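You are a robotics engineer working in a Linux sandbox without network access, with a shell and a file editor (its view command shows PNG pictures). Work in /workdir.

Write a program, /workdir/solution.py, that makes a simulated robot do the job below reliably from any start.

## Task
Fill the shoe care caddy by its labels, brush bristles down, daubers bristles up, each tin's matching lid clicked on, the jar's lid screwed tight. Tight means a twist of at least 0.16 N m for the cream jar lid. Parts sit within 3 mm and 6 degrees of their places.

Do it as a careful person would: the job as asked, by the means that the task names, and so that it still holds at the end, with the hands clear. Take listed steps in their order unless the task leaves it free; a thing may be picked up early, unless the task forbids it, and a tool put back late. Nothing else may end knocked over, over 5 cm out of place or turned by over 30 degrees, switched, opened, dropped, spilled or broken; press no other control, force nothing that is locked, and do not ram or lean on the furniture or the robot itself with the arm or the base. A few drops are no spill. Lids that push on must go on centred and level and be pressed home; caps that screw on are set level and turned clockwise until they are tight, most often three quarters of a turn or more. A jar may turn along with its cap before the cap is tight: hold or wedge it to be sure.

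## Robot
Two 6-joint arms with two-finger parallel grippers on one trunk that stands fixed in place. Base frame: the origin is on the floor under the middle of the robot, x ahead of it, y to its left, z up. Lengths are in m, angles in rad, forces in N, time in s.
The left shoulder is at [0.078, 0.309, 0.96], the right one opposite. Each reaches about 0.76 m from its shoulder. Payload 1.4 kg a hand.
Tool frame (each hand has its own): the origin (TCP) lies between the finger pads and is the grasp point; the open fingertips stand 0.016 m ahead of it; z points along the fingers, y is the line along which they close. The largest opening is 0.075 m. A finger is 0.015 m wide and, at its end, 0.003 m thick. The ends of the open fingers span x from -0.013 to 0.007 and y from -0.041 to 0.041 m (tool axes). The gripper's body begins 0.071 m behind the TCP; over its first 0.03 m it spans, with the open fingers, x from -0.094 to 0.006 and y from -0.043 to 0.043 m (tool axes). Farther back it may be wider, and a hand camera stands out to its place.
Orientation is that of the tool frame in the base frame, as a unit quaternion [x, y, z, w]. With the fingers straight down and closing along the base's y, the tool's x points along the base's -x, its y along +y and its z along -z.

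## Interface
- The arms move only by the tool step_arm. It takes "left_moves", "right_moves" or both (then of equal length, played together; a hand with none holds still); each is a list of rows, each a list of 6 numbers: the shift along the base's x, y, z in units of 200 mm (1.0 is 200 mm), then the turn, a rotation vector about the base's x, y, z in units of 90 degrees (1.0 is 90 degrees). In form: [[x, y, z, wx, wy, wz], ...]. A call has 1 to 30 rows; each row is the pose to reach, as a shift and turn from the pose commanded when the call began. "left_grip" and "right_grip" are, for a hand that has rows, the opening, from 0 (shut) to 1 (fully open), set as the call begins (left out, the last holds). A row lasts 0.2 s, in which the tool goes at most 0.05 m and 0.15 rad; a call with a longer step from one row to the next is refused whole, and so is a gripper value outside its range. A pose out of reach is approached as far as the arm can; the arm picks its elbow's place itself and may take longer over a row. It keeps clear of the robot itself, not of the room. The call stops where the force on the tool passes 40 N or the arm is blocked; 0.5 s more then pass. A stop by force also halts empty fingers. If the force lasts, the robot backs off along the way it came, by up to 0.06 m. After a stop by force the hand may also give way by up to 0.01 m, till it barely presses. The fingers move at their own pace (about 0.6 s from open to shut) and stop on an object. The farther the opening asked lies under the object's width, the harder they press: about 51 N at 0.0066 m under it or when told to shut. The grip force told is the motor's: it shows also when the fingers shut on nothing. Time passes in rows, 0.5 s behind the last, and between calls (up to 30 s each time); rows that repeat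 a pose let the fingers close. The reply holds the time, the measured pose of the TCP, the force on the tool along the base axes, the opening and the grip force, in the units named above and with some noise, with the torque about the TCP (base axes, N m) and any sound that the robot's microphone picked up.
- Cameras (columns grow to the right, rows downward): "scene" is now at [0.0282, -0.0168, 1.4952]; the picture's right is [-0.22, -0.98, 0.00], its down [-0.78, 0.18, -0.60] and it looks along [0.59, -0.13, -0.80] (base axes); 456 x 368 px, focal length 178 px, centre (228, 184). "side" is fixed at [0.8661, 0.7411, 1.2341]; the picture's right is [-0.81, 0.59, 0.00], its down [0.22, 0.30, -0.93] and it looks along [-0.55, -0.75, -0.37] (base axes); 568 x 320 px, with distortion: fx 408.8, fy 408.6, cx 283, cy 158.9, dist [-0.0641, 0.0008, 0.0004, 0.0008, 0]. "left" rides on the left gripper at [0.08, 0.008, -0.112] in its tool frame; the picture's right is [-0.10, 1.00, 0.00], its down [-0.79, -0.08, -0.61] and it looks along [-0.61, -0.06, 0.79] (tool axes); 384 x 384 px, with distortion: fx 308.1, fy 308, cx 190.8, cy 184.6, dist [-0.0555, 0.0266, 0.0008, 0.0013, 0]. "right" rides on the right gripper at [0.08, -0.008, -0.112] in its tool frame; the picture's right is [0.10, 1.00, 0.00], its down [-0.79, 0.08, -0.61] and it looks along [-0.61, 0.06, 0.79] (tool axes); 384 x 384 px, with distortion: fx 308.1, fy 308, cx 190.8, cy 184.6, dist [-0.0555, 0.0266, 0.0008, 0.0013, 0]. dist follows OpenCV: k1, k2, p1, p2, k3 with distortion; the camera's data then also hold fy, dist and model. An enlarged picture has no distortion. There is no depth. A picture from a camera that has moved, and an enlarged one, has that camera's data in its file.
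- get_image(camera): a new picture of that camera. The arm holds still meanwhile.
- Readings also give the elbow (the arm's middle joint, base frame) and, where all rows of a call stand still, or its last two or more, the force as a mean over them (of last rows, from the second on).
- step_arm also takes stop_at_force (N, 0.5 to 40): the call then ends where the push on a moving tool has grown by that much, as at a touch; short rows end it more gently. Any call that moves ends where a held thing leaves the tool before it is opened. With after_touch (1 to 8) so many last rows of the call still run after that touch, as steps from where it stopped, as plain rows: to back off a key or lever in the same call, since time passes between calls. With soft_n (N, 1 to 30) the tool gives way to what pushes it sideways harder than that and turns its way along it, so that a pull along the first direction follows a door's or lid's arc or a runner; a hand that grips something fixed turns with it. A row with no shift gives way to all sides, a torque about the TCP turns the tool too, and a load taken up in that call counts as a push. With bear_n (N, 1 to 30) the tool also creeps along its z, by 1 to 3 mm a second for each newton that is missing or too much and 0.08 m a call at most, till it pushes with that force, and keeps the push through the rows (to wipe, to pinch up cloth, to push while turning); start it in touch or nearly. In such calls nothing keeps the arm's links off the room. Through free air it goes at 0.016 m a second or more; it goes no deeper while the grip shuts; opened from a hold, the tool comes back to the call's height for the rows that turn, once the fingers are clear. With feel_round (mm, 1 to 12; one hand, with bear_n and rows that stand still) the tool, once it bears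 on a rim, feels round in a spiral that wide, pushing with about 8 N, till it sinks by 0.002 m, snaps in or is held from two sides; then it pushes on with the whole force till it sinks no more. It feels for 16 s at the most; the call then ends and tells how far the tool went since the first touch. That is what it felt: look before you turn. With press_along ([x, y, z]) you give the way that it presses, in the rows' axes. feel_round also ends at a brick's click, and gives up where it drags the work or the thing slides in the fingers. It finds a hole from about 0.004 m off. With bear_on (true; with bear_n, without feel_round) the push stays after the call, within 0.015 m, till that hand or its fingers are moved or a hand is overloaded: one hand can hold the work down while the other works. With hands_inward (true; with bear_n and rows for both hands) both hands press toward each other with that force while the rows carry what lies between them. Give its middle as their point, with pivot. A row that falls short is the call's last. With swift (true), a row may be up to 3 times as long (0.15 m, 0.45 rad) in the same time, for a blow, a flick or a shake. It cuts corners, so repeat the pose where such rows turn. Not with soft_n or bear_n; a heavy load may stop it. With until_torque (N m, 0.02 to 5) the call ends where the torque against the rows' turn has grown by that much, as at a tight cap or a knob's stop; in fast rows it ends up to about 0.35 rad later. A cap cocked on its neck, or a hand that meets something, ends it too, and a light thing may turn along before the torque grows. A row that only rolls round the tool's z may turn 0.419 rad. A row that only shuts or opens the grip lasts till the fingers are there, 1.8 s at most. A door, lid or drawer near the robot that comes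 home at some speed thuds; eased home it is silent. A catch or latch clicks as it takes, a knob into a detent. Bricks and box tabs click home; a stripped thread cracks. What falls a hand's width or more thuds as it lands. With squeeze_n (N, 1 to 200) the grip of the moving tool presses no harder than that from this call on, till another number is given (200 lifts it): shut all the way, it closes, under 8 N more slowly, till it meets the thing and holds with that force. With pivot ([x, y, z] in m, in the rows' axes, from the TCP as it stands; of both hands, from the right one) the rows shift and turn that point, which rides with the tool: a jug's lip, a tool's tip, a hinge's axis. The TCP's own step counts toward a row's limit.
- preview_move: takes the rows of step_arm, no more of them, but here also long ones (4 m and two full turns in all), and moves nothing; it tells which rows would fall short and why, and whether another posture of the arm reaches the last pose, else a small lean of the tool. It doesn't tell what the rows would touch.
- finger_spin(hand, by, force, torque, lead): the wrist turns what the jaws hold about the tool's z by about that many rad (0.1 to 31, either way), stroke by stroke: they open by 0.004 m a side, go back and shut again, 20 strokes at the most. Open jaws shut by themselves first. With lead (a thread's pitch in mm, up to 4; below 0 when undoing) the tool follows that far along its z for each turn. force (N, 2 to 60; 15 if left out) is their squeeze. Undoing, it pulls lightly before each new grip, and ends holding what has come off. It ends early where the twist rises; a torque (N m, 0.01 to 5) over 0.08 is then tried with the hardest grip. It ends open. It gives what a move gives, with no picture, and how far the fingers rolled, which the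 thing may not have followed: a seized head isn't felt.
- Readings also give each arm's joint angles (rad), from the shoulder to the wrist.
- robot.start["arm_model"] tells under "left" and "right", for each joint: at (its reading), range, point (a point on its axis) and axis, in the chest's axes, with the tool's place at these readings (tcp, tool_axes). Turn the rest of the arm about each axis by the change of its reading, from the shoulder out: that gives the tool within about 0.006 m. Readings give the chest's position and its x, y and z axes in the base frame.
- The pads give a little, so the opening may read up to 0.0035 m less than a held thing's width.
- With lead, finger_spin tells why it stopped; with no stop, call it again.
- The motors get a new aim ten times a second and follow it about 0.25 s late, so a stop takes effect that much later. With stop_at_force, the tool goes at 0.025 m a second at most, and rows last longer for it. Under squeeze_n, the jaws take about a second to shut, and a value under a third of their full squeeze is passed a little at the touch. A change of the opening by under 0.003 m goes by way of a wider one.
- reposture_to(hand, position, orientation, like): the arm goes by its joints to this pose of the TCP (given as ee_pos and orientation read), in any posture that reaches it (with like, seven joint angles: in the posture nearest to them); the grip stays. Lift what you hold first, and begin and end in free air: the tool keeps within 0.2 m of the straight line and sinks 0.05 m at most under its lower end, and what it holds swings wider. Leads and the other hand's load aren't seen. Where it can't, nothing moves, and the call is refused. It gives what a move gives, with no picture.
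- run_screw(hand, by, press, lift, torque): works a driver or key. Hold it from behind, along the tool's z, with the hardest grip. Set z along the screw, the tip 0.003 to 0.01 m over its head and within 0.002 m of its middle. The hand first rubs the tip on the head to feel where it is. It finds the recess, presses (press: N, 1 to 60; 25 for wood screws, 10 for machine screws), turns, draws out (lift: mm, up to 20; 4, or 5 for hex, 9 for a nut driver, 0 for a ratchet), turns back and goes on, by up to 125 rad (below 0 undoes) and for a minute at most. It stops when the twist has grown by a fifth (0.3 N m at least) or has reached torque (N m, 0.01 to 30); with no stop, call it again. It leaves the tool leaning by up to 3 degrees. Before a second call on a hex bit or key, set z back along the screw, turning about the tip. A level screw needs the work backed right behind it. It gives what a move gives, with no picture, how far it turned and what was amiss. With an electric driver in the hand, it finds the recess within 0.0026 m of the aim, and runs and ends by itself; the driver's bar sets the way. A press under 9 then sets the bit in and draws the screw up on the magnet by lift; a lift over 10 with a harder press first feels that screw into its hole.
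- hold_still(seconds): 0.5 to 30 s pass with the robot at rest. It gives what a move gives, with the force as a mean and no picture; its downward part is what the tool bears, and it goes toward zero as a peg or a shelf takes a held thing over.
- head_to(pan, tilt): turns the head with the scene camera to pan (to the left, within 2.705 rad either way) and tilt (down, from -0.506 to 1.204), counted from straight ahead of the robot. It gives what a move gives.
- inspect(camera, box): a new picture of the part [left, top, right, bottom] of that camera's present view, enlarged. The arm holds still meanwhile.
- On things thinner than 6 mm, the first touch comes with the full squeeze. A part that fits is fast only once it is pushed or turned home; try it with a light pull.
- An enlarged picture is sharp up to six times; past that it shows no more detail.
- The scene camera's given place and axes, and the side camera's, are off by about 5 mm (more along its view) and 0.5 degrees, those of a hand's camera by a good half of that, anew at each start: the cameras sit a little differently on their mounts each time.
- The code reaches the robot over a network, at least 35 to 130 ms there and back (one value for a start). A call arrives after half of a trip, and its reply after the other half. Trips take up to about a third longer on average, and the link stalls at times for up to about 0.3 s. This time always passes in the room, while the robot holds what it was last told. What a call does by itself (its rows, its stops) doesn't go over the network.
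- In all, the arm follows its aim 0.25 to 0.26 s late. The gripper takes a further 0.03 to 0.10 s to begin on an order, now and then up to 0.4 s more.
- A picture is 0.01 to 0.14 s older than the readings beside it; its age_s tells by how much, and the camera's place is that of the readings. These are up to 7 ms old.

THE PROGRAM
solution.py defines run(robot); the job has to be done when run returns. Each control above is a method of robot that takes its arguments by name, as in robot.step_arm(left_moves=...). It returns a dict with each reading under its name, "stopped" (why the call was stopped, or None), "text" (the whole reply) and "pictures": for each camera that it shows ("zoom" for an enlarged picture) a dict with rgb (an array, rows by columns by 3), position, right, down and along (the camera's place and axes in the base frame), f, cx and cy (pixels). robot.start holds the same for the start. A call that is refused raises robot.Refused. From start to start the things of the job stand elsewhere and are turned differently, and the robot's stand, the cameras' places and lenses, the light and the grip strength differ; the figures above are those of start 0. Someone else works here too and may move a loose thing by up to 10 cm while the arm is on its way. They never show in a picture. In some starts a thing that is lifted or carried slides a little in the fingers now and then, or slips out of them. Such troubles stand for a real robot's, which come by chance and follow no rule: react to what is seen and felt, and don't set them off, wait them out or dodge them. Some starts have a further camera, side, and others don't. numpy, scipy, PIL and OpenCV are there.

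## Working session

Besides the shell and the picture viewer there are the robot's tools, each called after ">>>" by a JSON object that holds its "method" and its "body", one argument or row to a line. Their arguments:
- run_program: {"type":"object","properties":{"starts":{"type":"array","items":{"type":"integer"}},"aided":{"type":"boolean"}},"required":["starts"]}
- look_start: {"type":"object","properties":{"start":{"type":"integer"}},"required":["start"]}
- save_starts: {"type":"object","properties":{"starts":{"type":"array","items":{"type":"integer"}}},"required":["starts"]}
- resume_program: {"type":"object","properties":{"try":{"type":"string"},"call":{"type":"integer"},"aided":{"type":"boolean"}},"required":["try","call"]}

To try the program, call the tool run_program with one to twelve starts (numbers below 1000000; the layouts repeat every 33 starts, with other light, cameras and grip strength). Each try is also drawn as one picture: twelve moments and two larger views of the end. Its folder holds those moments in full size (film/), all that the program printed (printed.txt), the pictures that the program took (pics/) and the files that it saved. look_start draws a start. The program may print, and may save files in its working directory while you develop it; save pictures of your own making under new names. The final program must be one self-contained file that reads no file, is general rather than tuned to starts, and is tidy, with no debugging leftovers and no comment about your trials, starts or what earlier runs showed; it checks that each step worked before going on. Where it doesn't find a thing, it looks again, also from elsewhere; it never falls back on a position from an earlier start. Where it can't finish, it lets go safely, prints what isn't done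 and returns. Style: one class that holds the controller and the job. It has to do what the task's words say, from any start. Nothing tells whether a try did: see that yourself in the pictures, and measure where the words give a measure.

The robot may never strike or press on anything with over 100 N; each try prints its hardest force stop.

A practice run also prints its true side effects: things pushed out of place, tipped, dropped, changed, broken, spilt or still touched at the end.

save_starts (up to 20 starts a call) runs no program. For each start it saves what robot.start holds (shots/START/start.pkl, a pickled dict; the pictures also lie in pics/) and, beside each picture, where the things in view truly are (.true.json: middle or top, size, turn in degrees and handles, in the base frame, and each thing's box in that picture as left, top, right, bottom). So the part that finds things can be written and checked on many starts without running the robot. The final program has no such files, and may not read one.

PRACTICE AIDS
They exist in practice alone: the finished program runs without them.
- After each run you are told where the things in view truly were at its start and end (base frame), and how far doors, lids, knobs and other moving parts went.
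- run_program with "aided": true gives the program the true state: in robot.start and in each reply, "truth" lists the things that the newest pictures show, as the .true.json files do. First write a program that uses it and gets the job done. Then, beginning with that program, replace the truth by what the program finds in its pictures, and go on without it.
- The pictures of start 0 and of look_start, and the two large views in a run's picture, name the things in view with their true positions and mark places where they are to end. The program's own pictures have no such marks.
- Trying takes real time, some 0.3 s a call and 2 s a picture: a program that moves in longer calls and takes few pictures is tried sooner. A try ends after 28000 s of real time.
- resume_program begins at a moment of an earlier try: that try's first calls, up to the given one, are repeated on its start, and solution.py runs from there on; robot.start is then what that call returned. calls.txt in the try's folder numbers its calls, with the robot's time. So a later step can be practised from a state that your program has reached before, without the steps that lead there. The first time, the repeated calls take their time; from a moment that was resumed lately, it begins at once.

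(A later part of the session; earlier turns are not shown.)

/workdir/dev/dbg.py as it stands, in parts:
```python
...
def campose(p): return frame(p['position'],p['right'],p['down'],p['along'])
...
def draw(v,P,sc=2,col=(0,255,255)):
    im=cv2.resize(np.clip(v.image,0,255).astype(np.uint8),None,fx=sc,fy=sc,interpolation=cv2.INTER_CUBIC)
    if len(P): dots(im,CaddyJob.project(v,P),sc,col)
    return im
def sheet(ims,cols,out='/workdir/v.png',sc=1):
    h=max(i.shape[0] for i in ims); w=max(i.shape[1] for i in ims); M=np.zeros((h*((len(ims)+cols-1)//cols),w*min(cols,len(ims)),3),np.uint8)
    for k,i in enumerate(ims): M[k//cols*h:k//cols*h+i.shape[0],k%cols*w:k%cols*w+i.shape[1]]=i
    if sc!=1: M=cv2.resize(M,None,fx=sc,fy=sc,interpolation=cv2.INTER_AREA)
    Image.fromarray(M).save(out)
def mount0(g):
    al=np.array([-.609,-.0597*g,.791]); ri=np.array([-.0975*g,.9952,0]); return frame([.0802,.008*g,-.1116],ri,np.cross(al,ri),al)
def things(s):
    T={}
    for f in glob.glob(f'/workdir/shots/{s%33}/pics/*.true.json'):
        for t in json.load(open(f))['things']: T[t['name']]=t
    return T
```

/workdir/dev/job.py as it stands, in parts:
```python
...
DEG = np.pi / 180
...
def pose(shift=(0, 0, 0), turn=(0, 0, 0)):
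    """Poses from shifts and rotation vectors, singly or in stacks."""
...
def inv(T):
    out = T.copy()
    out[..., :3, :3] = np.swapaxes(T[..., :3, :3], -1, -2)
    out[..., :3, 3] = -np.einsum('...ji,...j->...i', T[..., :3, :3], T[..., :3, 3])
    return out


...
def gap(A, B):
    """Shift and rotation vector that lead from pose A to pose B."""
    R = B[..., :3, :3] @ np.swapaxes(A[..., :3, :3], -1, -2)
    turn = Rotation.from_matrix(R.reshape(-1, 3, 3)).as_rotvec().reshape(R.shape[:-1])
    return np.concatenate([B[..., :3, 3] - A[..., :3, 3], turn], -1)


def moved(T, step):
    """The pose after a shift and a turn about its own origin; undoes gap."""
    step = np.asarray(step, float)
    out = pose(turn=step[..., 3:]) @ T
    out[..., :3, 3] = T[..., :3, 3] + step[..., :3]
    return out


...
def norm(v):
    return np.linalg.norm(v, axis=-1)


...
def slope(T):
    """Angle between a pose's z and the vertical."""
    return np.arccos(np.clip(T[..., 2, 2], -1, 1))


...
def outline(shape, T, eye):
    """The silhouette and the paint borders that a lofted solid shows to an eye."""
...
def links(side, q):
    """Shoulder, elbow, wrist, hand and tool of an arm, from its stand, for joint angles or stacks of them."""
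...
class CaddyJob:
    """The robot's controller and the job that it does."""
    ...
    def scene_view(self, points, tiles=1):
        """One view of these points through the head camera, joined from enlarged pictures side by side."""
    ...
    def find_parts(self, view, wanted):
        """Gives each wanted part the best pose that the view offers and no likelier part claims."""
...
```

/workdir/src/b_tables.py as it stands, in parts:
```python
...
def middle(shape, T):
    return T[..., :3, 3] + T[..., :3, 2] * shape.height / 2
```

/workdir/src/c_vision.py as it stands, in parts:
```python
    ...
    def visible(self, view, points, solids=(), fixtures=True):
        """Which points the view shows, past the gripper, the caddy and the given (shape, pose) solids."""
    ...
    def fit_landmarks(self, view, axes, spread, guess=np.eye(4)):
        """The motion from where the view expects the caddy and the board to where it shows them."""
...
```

>>> {"method": "run_program", "body": {
  "starts": [33,34],
  "aided": true
}}

```text
start 33: the program ran to its end; ended at 7 s after 7 calls; force stops 0; side effects: none; picture: runs/010_start33/film.png
truly, at the start (base frame, m): black wax tin middle [0.401, 0.1, 0.775], turned 66.0 degrees; brown wax tin middle [0.549, 0.234, 0.769], turned 134.0 degrees; red wax tin middle [0.59, 0.055, 0.775], turned -90.0 degrees; shoe cream jar middle [0.566, 0.145, 0.787], turned -94.0 degrees; horsehair brush middle [0.582, -0.525, 0.779], turned 173.0 degrees; suede block middle [0.409, -0.34, 0.778], turned -85.0 degrees; black dauber middle [0.527, 0.031, 0.811], turned -115.0 degrees; white dauber middle [0.48, -0.01, 0.811], turned -90.0 degrees; black wax lid middle [0.595, -0.435, 0.769], turned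 -90.0 degrees; brown wax lid middle [0.372, -0.414, 0.766], turned -88.0 degrees; red wax lid middle [0.39, -0.576, 0.769], turned -29.0 degrees; cream jar lid middle [0.385, 0.206, 0.765], turned 171.0 degrees; shoe care work board middle [0.515, -0.2, 0.768], turned -90.0 degrees; shoe care caddy middle [0.535, -0.2, 0.782], turned -90.0 degrees
truly, at the end (base frame, m): black wax tin middle [0.401, 0.1, 0.775], turned 66.0 degrees; brown wax tin middle [0.549, 0.234, 0.769], turned 134.0 degrees; red wax tin middle [0.59, 0.055, 0.775], turned -90.0 degrees; shoe cream jar middle [0.566, 0.145, 0.787], turned -94.0 degrees; horsehair brush middle [0.582, -0.525, 0.779], turned 173.0 degrees; suede block middle [0.409, -0.34, 0.778], turned -85.0 degrees; black dauber middle [0.527, 0.031, 0.811], turned -115.0 degrees; white dauber middle [0.48, -0.01, 0.811], turned -90.0 degrees; black wax lid middle [0.595, -0.435, 0.769], turned -90.0 degrees; brown wax lid middle [0.372, -0.414, 0.766], turned -88.0 degrees; red wax lid middle [0.39, -0.576, 0.769], turned -29.0 degrees; cream jar lid middle [0.385, 0.206, 0.765], turned 171.0 degrees
True [ 536.24 -198.68  760.43] 10

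start 34: the program ran to its end; ended at 7 s after 7 calls; force stops 0; side effects: none; picture: runs/010_start34/film.png
truly, at the start (base frame, m): black wax tin middle [0.476, 0.211, 0.775], turned -36.0 degrees; brown wax tin middle [0.493, 0.324, 0.775], turned 178.0 degrees; red wax tin middle [0.571, 0.212, 0.775], turned 151.0 degrees; shoe cream jar middle [0.585, 0.383, 0.781], turned -127.0 degrees; horsehair brush middle [0.58, -0.365, 0.779], turned 0.0 degrees; suede block middle [0.524, -0.434, 0.778], turned -116.0 degrees; black dauber middle [0.545, 0.14, 0.811], turned -90.0 degrees; white dauber middle [0.451, 0.143, 0.811], turned -4.0 degrees; black wax lid middle [0.595, -0.285, 0.769], turned -90.0 degrees; brown wax lid middle [0.387, -0.346, 0.769], turned -86.0 degrees; red wax lid middle [0.453, -0.433, 0.769], turned 26.0 degrees; cream jar lid middle [0.376, 0.266, 0.767], turned -133.0 degrees
truly, at the end (base frame, m): black wax tin middle [0.476, 0.211, 0.775], turned -36.0 degrees; brown wax tin middle [0.493, 0.324, 0.775], turned 178.0 degrees; red wax tin middle [0.571, 0.212, 0.775], turned 151.0 degrees; shoe cream jar middle [0.585, 0.383, 0.781], turned -127.0 degrees; horsehair brush middle [0.58, -0.365, 0.779], turned 0.0 degrees; suede block middle [0.524, -0.434, 0.778], turned -116.0 degrees; black dauber middle [0.545, 0.14, 0.811], turned -90.0 degrees; white dauber middle [0.451, 0.143, 0.811], turned -4.0 degrees; black wax lid middle [0.595, -0.285, 0.769], turned -90.0 degrees; brown wax lid middle [0.387, -0.346, 0.769], turned -86.0 degrees; red wax lid middle [0.453, -0.433, 0.769], turned 26.0 degrees; cream jar lid middle [0.376, 0.266, 0.767], turned -133.0 degrees; measuring jug middle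 [0.2, -0.88, 0.872], turned 110.0 degrees; sponge middle [0.03, -0.85, 0.816]
True [542.69 -61.45 764.95] 10
```

```bash
cd /workdir/dev; cat >> dbg.py <<'E'
NAMES={'black tin':'black wax tin','brown tin':'brown wax tin','red tin':'red wax tin','black lid':'black wax lid','brown lid':'brown wax lid','red lid':'red wax lid','cream jar':'shoe cream jar','jar lid':'cream jar lid','brush':'horsehair brush','suede block':'suede block','black dauber':'black dauber','white dauber':'white dauber'}
CAD={0:(535,-200),10:(385,-50),16:(485,-100),19:(385,-50),28:(385,-50)}
def caddy_xy(s):
    s%=33
    return np.array([*CAD[s],761])/1000 if s in CAD else np.array([*things(s)['shoe care caddy']['centre'][:2],.761])
def job(s=0):
    return CaddyJob(Record(start=pickle.load(open(f'/workdir/shots/{s%33}/start.pkl','rb'))))
def overlay(J,v,sc=1.5,parts=None):
    P=[np.zeros((0,3))]
    for p in parts or J.parts:
        if p.pose is not None:
            E=outline(p.shape,p.pose,v.camera[:3,3]); P.append(E.points[J.visible(v,E.points,[(p.shape,p.pose)])])
    return draw(v,np.vstack(P),sc)
E
cat > t4.py <<'E'
from dbg import *
import os
os.makedirs('over',exist_ok=True)
for f in glob.glob('/workdir/runs/005_start*/survey.pkl'):
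    s=int(f.split('start')[1].split('/')[0]); o=pickle.load(open(f,'rb')); J=job(s); tiles=list(o['z'])
    J.zoom=lambda *a,**k: tiles.pop(0)
    J.scene=Record(lens=o['full'],camera=pose(-caddy_xy(s))@campose(o['full']),gain=np.ones(3))
    v=J.scene_view(np.zeros((2,3)),3)
    k=760/v.f; v.image=cv2.resize(v.image,None,fx=k,fy=k,interpolation=cv2.INTER_AREA); v.f*=k; v.centre=(v.centre+.5)*k-.5
    for sp in(.012,.003):
        fit=J.fit_landmarks(v,np.eye(4),np.diag([sp,sp,sp*1.5]+[sp*80*DEG]*3)); v.camera=inv(fit.motion)@v.camera
    print(s,'%.2f'%fit.support,fit.count,v.gain,end=' | '); v.image=v.image.round().astype(np.uint8)
    pickle.dump(v,open(f'over/{s}.pkl','wb'))
for s in(33,34): pickle.dump(pickle.load(open(f'/workdir/runs/010_start{s}/over.pkl','rb'))['view'],open(f'over/{s}.pkl','wb'))
print(pickle.load(open(f'/workdir/runs/010_start33/over.pkl','rb'))['keys'])
E
python t4.py; cat > t5.py <<'E'
from dbg import *
S=[int(a) for a in sys.argv[1:]] or sorted(int(f.split('/')[-1][:-4]) for f in glob.glob('over/*.pkl'))
ims=[]; low=[]; false=[]
for s in S:
    v=pickle.load(open(f'over/{s}.pkl','rb')); v.image=v.image.astype(np.float32); J=job(s); T=things(s); t0=time.time()
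    found=J.find_parts(v,J.parts); line=''; errs=[]
    for p in J.parts:
        t=T[NAMES[p.name]]; c=np.array(t['centre'])-caddy_xy(s)
        F=[f for f in found if f.part is p]
        bad=[f.merit for f in F if norm(middle(p.shape,f.pose)-c)>.02]
        if p.pose is None: line+=f' MISSING {p.name}({max([f.merit for f in F]+[0]):.2f})'; continue
        m=[f.merit for f in F if f.pose is p.pose]; m=m[0] if m else -1
        e=(middle(p.shape,p.pose)-c)*1000; dt=slope(p.pose)/DEG-t['tilt']; errs.append([*e,dt])
        low.append((round(m,2),s,p.name)); false.append((round(max(bad+[0]),2),round(m,2),s,p.name))
        if norm(e)>4 or abs(dt)>7: line+=f' {p.name} e={e.round()} dt={dt:.0f} m={m:.2f};'
    print(s,'%.1fs'%(time.time()-t0),np.median(np.abs(errs),0),line)
    ims.append(overlay(J,v,1.5))
print('lowest',sorted(low)[:10]); print('false',sorted(false)[::-1][:10])
sheet(ims[:3],1)
E
python t5.py
```

```text
13 0.78 634 [1.05 1.   0.97] | 4 0.75 651 [0.95 0.99 0.98] | 7 0.79 633 [1.18 1.18 1.19] | 21 0.78 651 [1.18 1.25 1.38] | 19 0.77 651 [1.14 1.2  1.25] | 8 0.77 651 [1.06 1.06 1.05] | 18 0.78 651 [1.1  1.14 1.25] | 22 0.77 633 [0.99 0.97 0.94] | 5 0.76 651 [0.95 0.97 0.98] | 3 0.77 651 [1.21 1.22 1.31] | 2 0.75 633 [1.2  1.14 1.16] | 0 0.77 634 [1.   1.03 1.03] | ['stopped', 'text', '4.38 times; it has an f, cx and cy of its own', 'truth', 'pictures']
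0 10.8s [1.77 1.31 2.97 1.02]  black lid e=[ 3. -2. -3.] dt=0 m=1.38; brown tin e=[ 5.  2. -7.] dt=0 m=1.11; brown lid e=[ 3. -4. -8.] dt=-2 m=1.53; red lid e=[ 2. -3. -4.] dt=0 m=1.65; jar lid e=[-3. -1.  7.] dt=-1 m=1.70;
2 9.4s [1.31 0.78 2.49 1.68]  black lid e=[ 3. -2. -4.] dt=1 m=1.42; brown tin e=[ 2.  1. -4.] dt=3 m=1.05; red lid e=[ 2. -3. -4.] dt=1 m=1.56; suede block e=[-1.  0.  1.] dt=134 m=1.37;
3 9.1s [1.22 0.83 2.41 1.24]  black lid e=[ 2. -2. -4.] dt=0 m=1.38; red lid e=[ 1. -2. -3.] dt=0 m=1.56; jar lid e=[-2. -2.  6.] dt=0 m=1.67; brush e=[ 2. -3. -2.] dt=3 m=1.30;
4 9.5s [1.22 1.08 2.13 1.67]  black lid e=[ 3. -2. -4.] dt=1 m=1.45; brown lid e=[ 2. -2. -5.] dt=-10 m=1.55; red lid e=[ 2. -2. -4.] dt=-0 m=1.58;
5 8.2s [2.09 2.   3.51 2.4 ]  black tin e=[ 1.  1. -4.] dt=2 m=1.08; black lid e=[ 3. -2. -4.] dt=1 m=1.42; brown tin e=[ 5.  6. 12.] dt=92 m=0.93; brown lid e=[ 55. 628. -15.] dt=10 m=1.37; jar lid e=[ 3.  3. -7.] dt=6 m=1.53; brush e=[-99. 528.   0.] dt=4 m=0.83; black dauber e=[ 101. -548.  -38.] dt=88 m=0.69;
7 7.7s [1.45 1.3  2.95 2.62]  black lid e=[ 3. -2. -4.] dt=1 m=1.43; brown tin e=[   6. -290.   35.] dt=91 m=0.68; brown lid e=[116. 628.  -4.] dt=4 m=1.34; cream jar e=[-233. -433.   12.] dt=-66 m=0.70;
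8 8.0s [1.38 1.12 2.72 1.42]  black lid e=[ 2. -2. -4.] dt=1 m=1.46; brown lid e=[ 1. -2. -3.] dt=-1 m=1.37; cream jar e=[  86. -832.   -5.] dt=-14 m=0.62;
13 9.1s [1.02 0.7  1.67 2.74]  black lid e=[ 3. -1. -4.] dt=1 m=1.45; red lid e=[ 1. -2. -4.] dt=1 m=1.64; brush e=[ 4. -2. -1.] dt=6 m=1.15; suede block e=[-2. -1.  3.] dt=-87 m=1.71;
18 8.9s [2.06 1.65 3.09 2.15]  black lid e=[ 2. -1. -3.] dt=1 m=1.43; brown tin e=[  13. -290.   34.] dt=89 m=0.80; brown lid e=[ 41. 629.  -4.] dt=5 m=1.30; jar lid e=[-2. -3.  6.] dt=2 m=1.59; brush e=[ 3. -3. -3.] dt=2 m=1.21; white dauber e=[  9.   4. -39.] dt=85 m=1.40;
19 8.2s [1.07 1.11 1.66 1.51]  brown tin e=[  45. -348.   39.] dt=75 m=0.72; red lid e=[ 1. -2. -4.] dt=0 m=1.56; brush e=[  7.  -8. -12.] dt=2 m=1.24;
21 8.2s [1.86 1.98 3.33 4.23]  black lid e=[-13.   8.  21.] dt=97 m=1.19; brown tin e=[  20. -210.   34.] dt=88 m=0.72; brown lid e=[138. 528.  -4.] dt=-21 m=1.36; red lid e=[ 4. -7. -9.] dt=-1 m=1.53; jar lid e=[ 2.  3. -6.] dt=-2 m=1.76; brush e=[ 2. -3. -2.] dt=7 m=1.24; suede block e=[-3. -0.  5.] dt=-83 m=1.50;
22 8.8s [2.33 1.22 2.95 1.64]  black tin e=[ 2.  2. -7.] dt=-5 m=1.18; black lid e=[ 2. -2. -3.] dt=1 m=1.40; brown tin e=[ 5.  3. -8.] dt=1 m=1.08; brown lid e=[ 3. -4. -7.] dt=-3 m=1.43; red tin e=[ -89. -644.   14.] dt=93 m=1.09; red lid e=[  7.  -9. -12.] dt=1 m=1.61; brush e=[ 1.  0. -0.] dt=7 m=1.16;
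33 8.1s [1.61 0.6  2.76 1.03]  black lid e=[ 3. -3. -4.] dt=0 m=1.31; brown tin e=[ 6.  2. -7.] dt=0 m=1.07; brown lid e=[ 4. -5. -8.] dt=-1 m=1.38; red lid e=[ 2. -3. -4.] dt=0 m=1.59; jar lid e=[-3. -1.  7.] dt=-0 m=1.64; brush e=[ 2.  0. -1.] dt=9 m=1.10; suede block e=[-1.  1.  1.] dt=91 m=1.51;
34 7.8s [1.96 1.43 2.6  1.07]  black tin e=[ 222. -711.    3.] dt=90 m=0.82; black lid e=[ 3. -1. -3.] dt=1 m=1.40; brown tin e=[ 2.  2. -3.] dt=2 m=1.06; red lid e=[ 2. -2. -3.] dt=1 m=1.55; jar lid e=[-2. -1.  4.] dt=-1 m=1.57; brush e=[ 5. -2. -2.] dt=6 m=1.16; suede block e=[ 2. -2. -1.] dt=10 m=1.48;
lowest [(0.62, 8, 'cream jar'), (0.68, 7, 'brown tin'), (0.69, 5, 'black dauber'), (0.7, 7, 'cream jar'), (0.72, 19, 'brown tin'), (0.72, 21, 'brown tin'), (0.77, 13, 'red tin'), (0.8, 18, 'brown tin'), (0.82, 34, 'black tin'), (0.83, 0, 'red tin')]
false [(1.47, 1.7, 0, 'jar lid'), (1.47, 1.53, 19, 'jar lid'), (1.4, 1.63, 7, 'red lid'), (1.4, 1.4, 18, 'white dauber'), (1.37, 1.61, 22, 'red lid'), (1.37, 1.37, 5, 'brown lid'), (1.36, 1.36, 21, 'brown lid'), (1.34, 1.34, 7, 'brown lid'), (1.33, 1.58, 8, 'red lid'), (1.33, 1.56, 3, 'red lid')]
```

View /workdir/v.png

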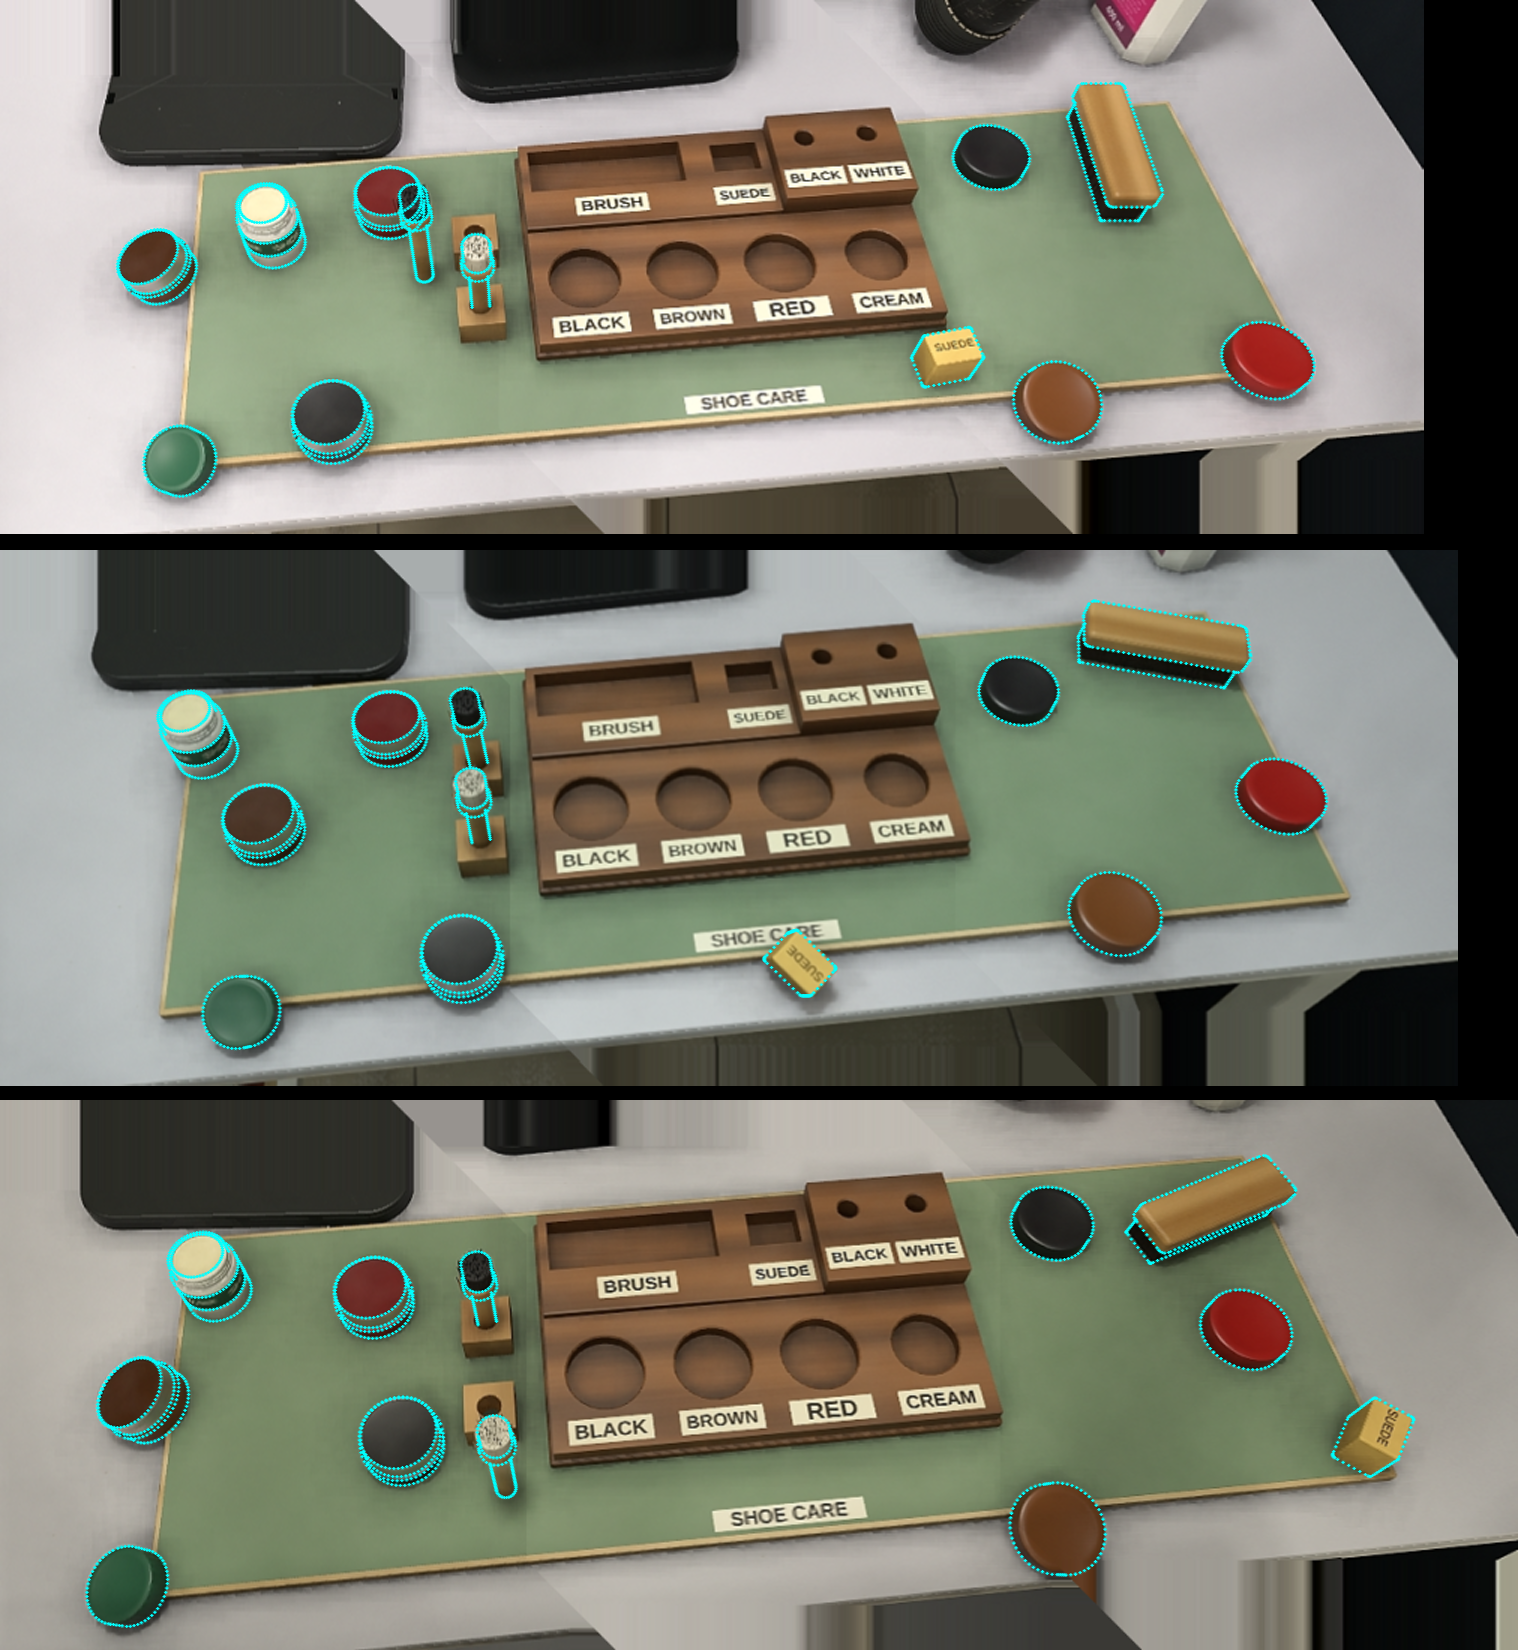

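```bash
cd /workdir
cd dev; cat > t6.py <<'E'
from dbg import *
np.set_printoptions(precision=5)
for h,g in(('left',1),('right',-1)):
    D=[]
    for s in range(33):
        st=pickle.load(open(f'/workdir/shots/{s}/start.pkl','rb'))
        T=pose((.06,.3*g,.96))@links(g,np.delete(st[h+'_joint angles'],2))[-1]
        D.append(np.r_[gap(mount0(g),inv(T)@campose(st['pictures'][h])),T[:3,3]-st[h+'_ee_pos'],st['chest position']])
    print(np.mean(D,0)*1000,'\n',np.std(D,0)*1000); M=moved(mount0(g),np.mean(D,0)[:6]); print(M, Rotation.from_matrix(M[:3,:3]).as_rotvec())
E
python t6.py
```

```text
[ -0.2191   -0.21265  -0.10544  -0.01566   0.00078  -0.07353  -0.07104   0.0625   -0.01233   0.01212  -0.00606 959.98182] 
 [0.38072 0.25484 0.47078 0.90583 1.1519  0.98512 0.2205  0.19169 0.14452 0.10374 0.11791 0.09678]
[[-0.09744 -0.78719 -0.60897  0.07998]
 [ 0.99524 -0.07707 -0.05962  0.00779]
 [-0.      -0.61188  0.79095 -0.11171]
 [ 0.       0.       0.       1.     ]] [-0.49624 -0.5472   1.60163]
[ -0.11322   0.24896   0.20755  -0.19719  -0.31567   0.30246   0.02925   0.04693  -0.00645   0.01212  -0.00606 959.98182] 
 [0.79915 0.81276 0.18769 1.18233 1.22321 1.31586 0.24424 0.22503 0.28364 0.10374 0.11791 0.09678]
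[[ 0.09721 -0.78701 -0.60923  0.08009]
 [ 0.99526  0.07676  0.05965 -0.00775]
 [-0.00018 -0.61214  0.79075 -0.11139]
 [ 0.       0.       0.       1.     ]] [-0.53363 -0.4838   1.41574]
```

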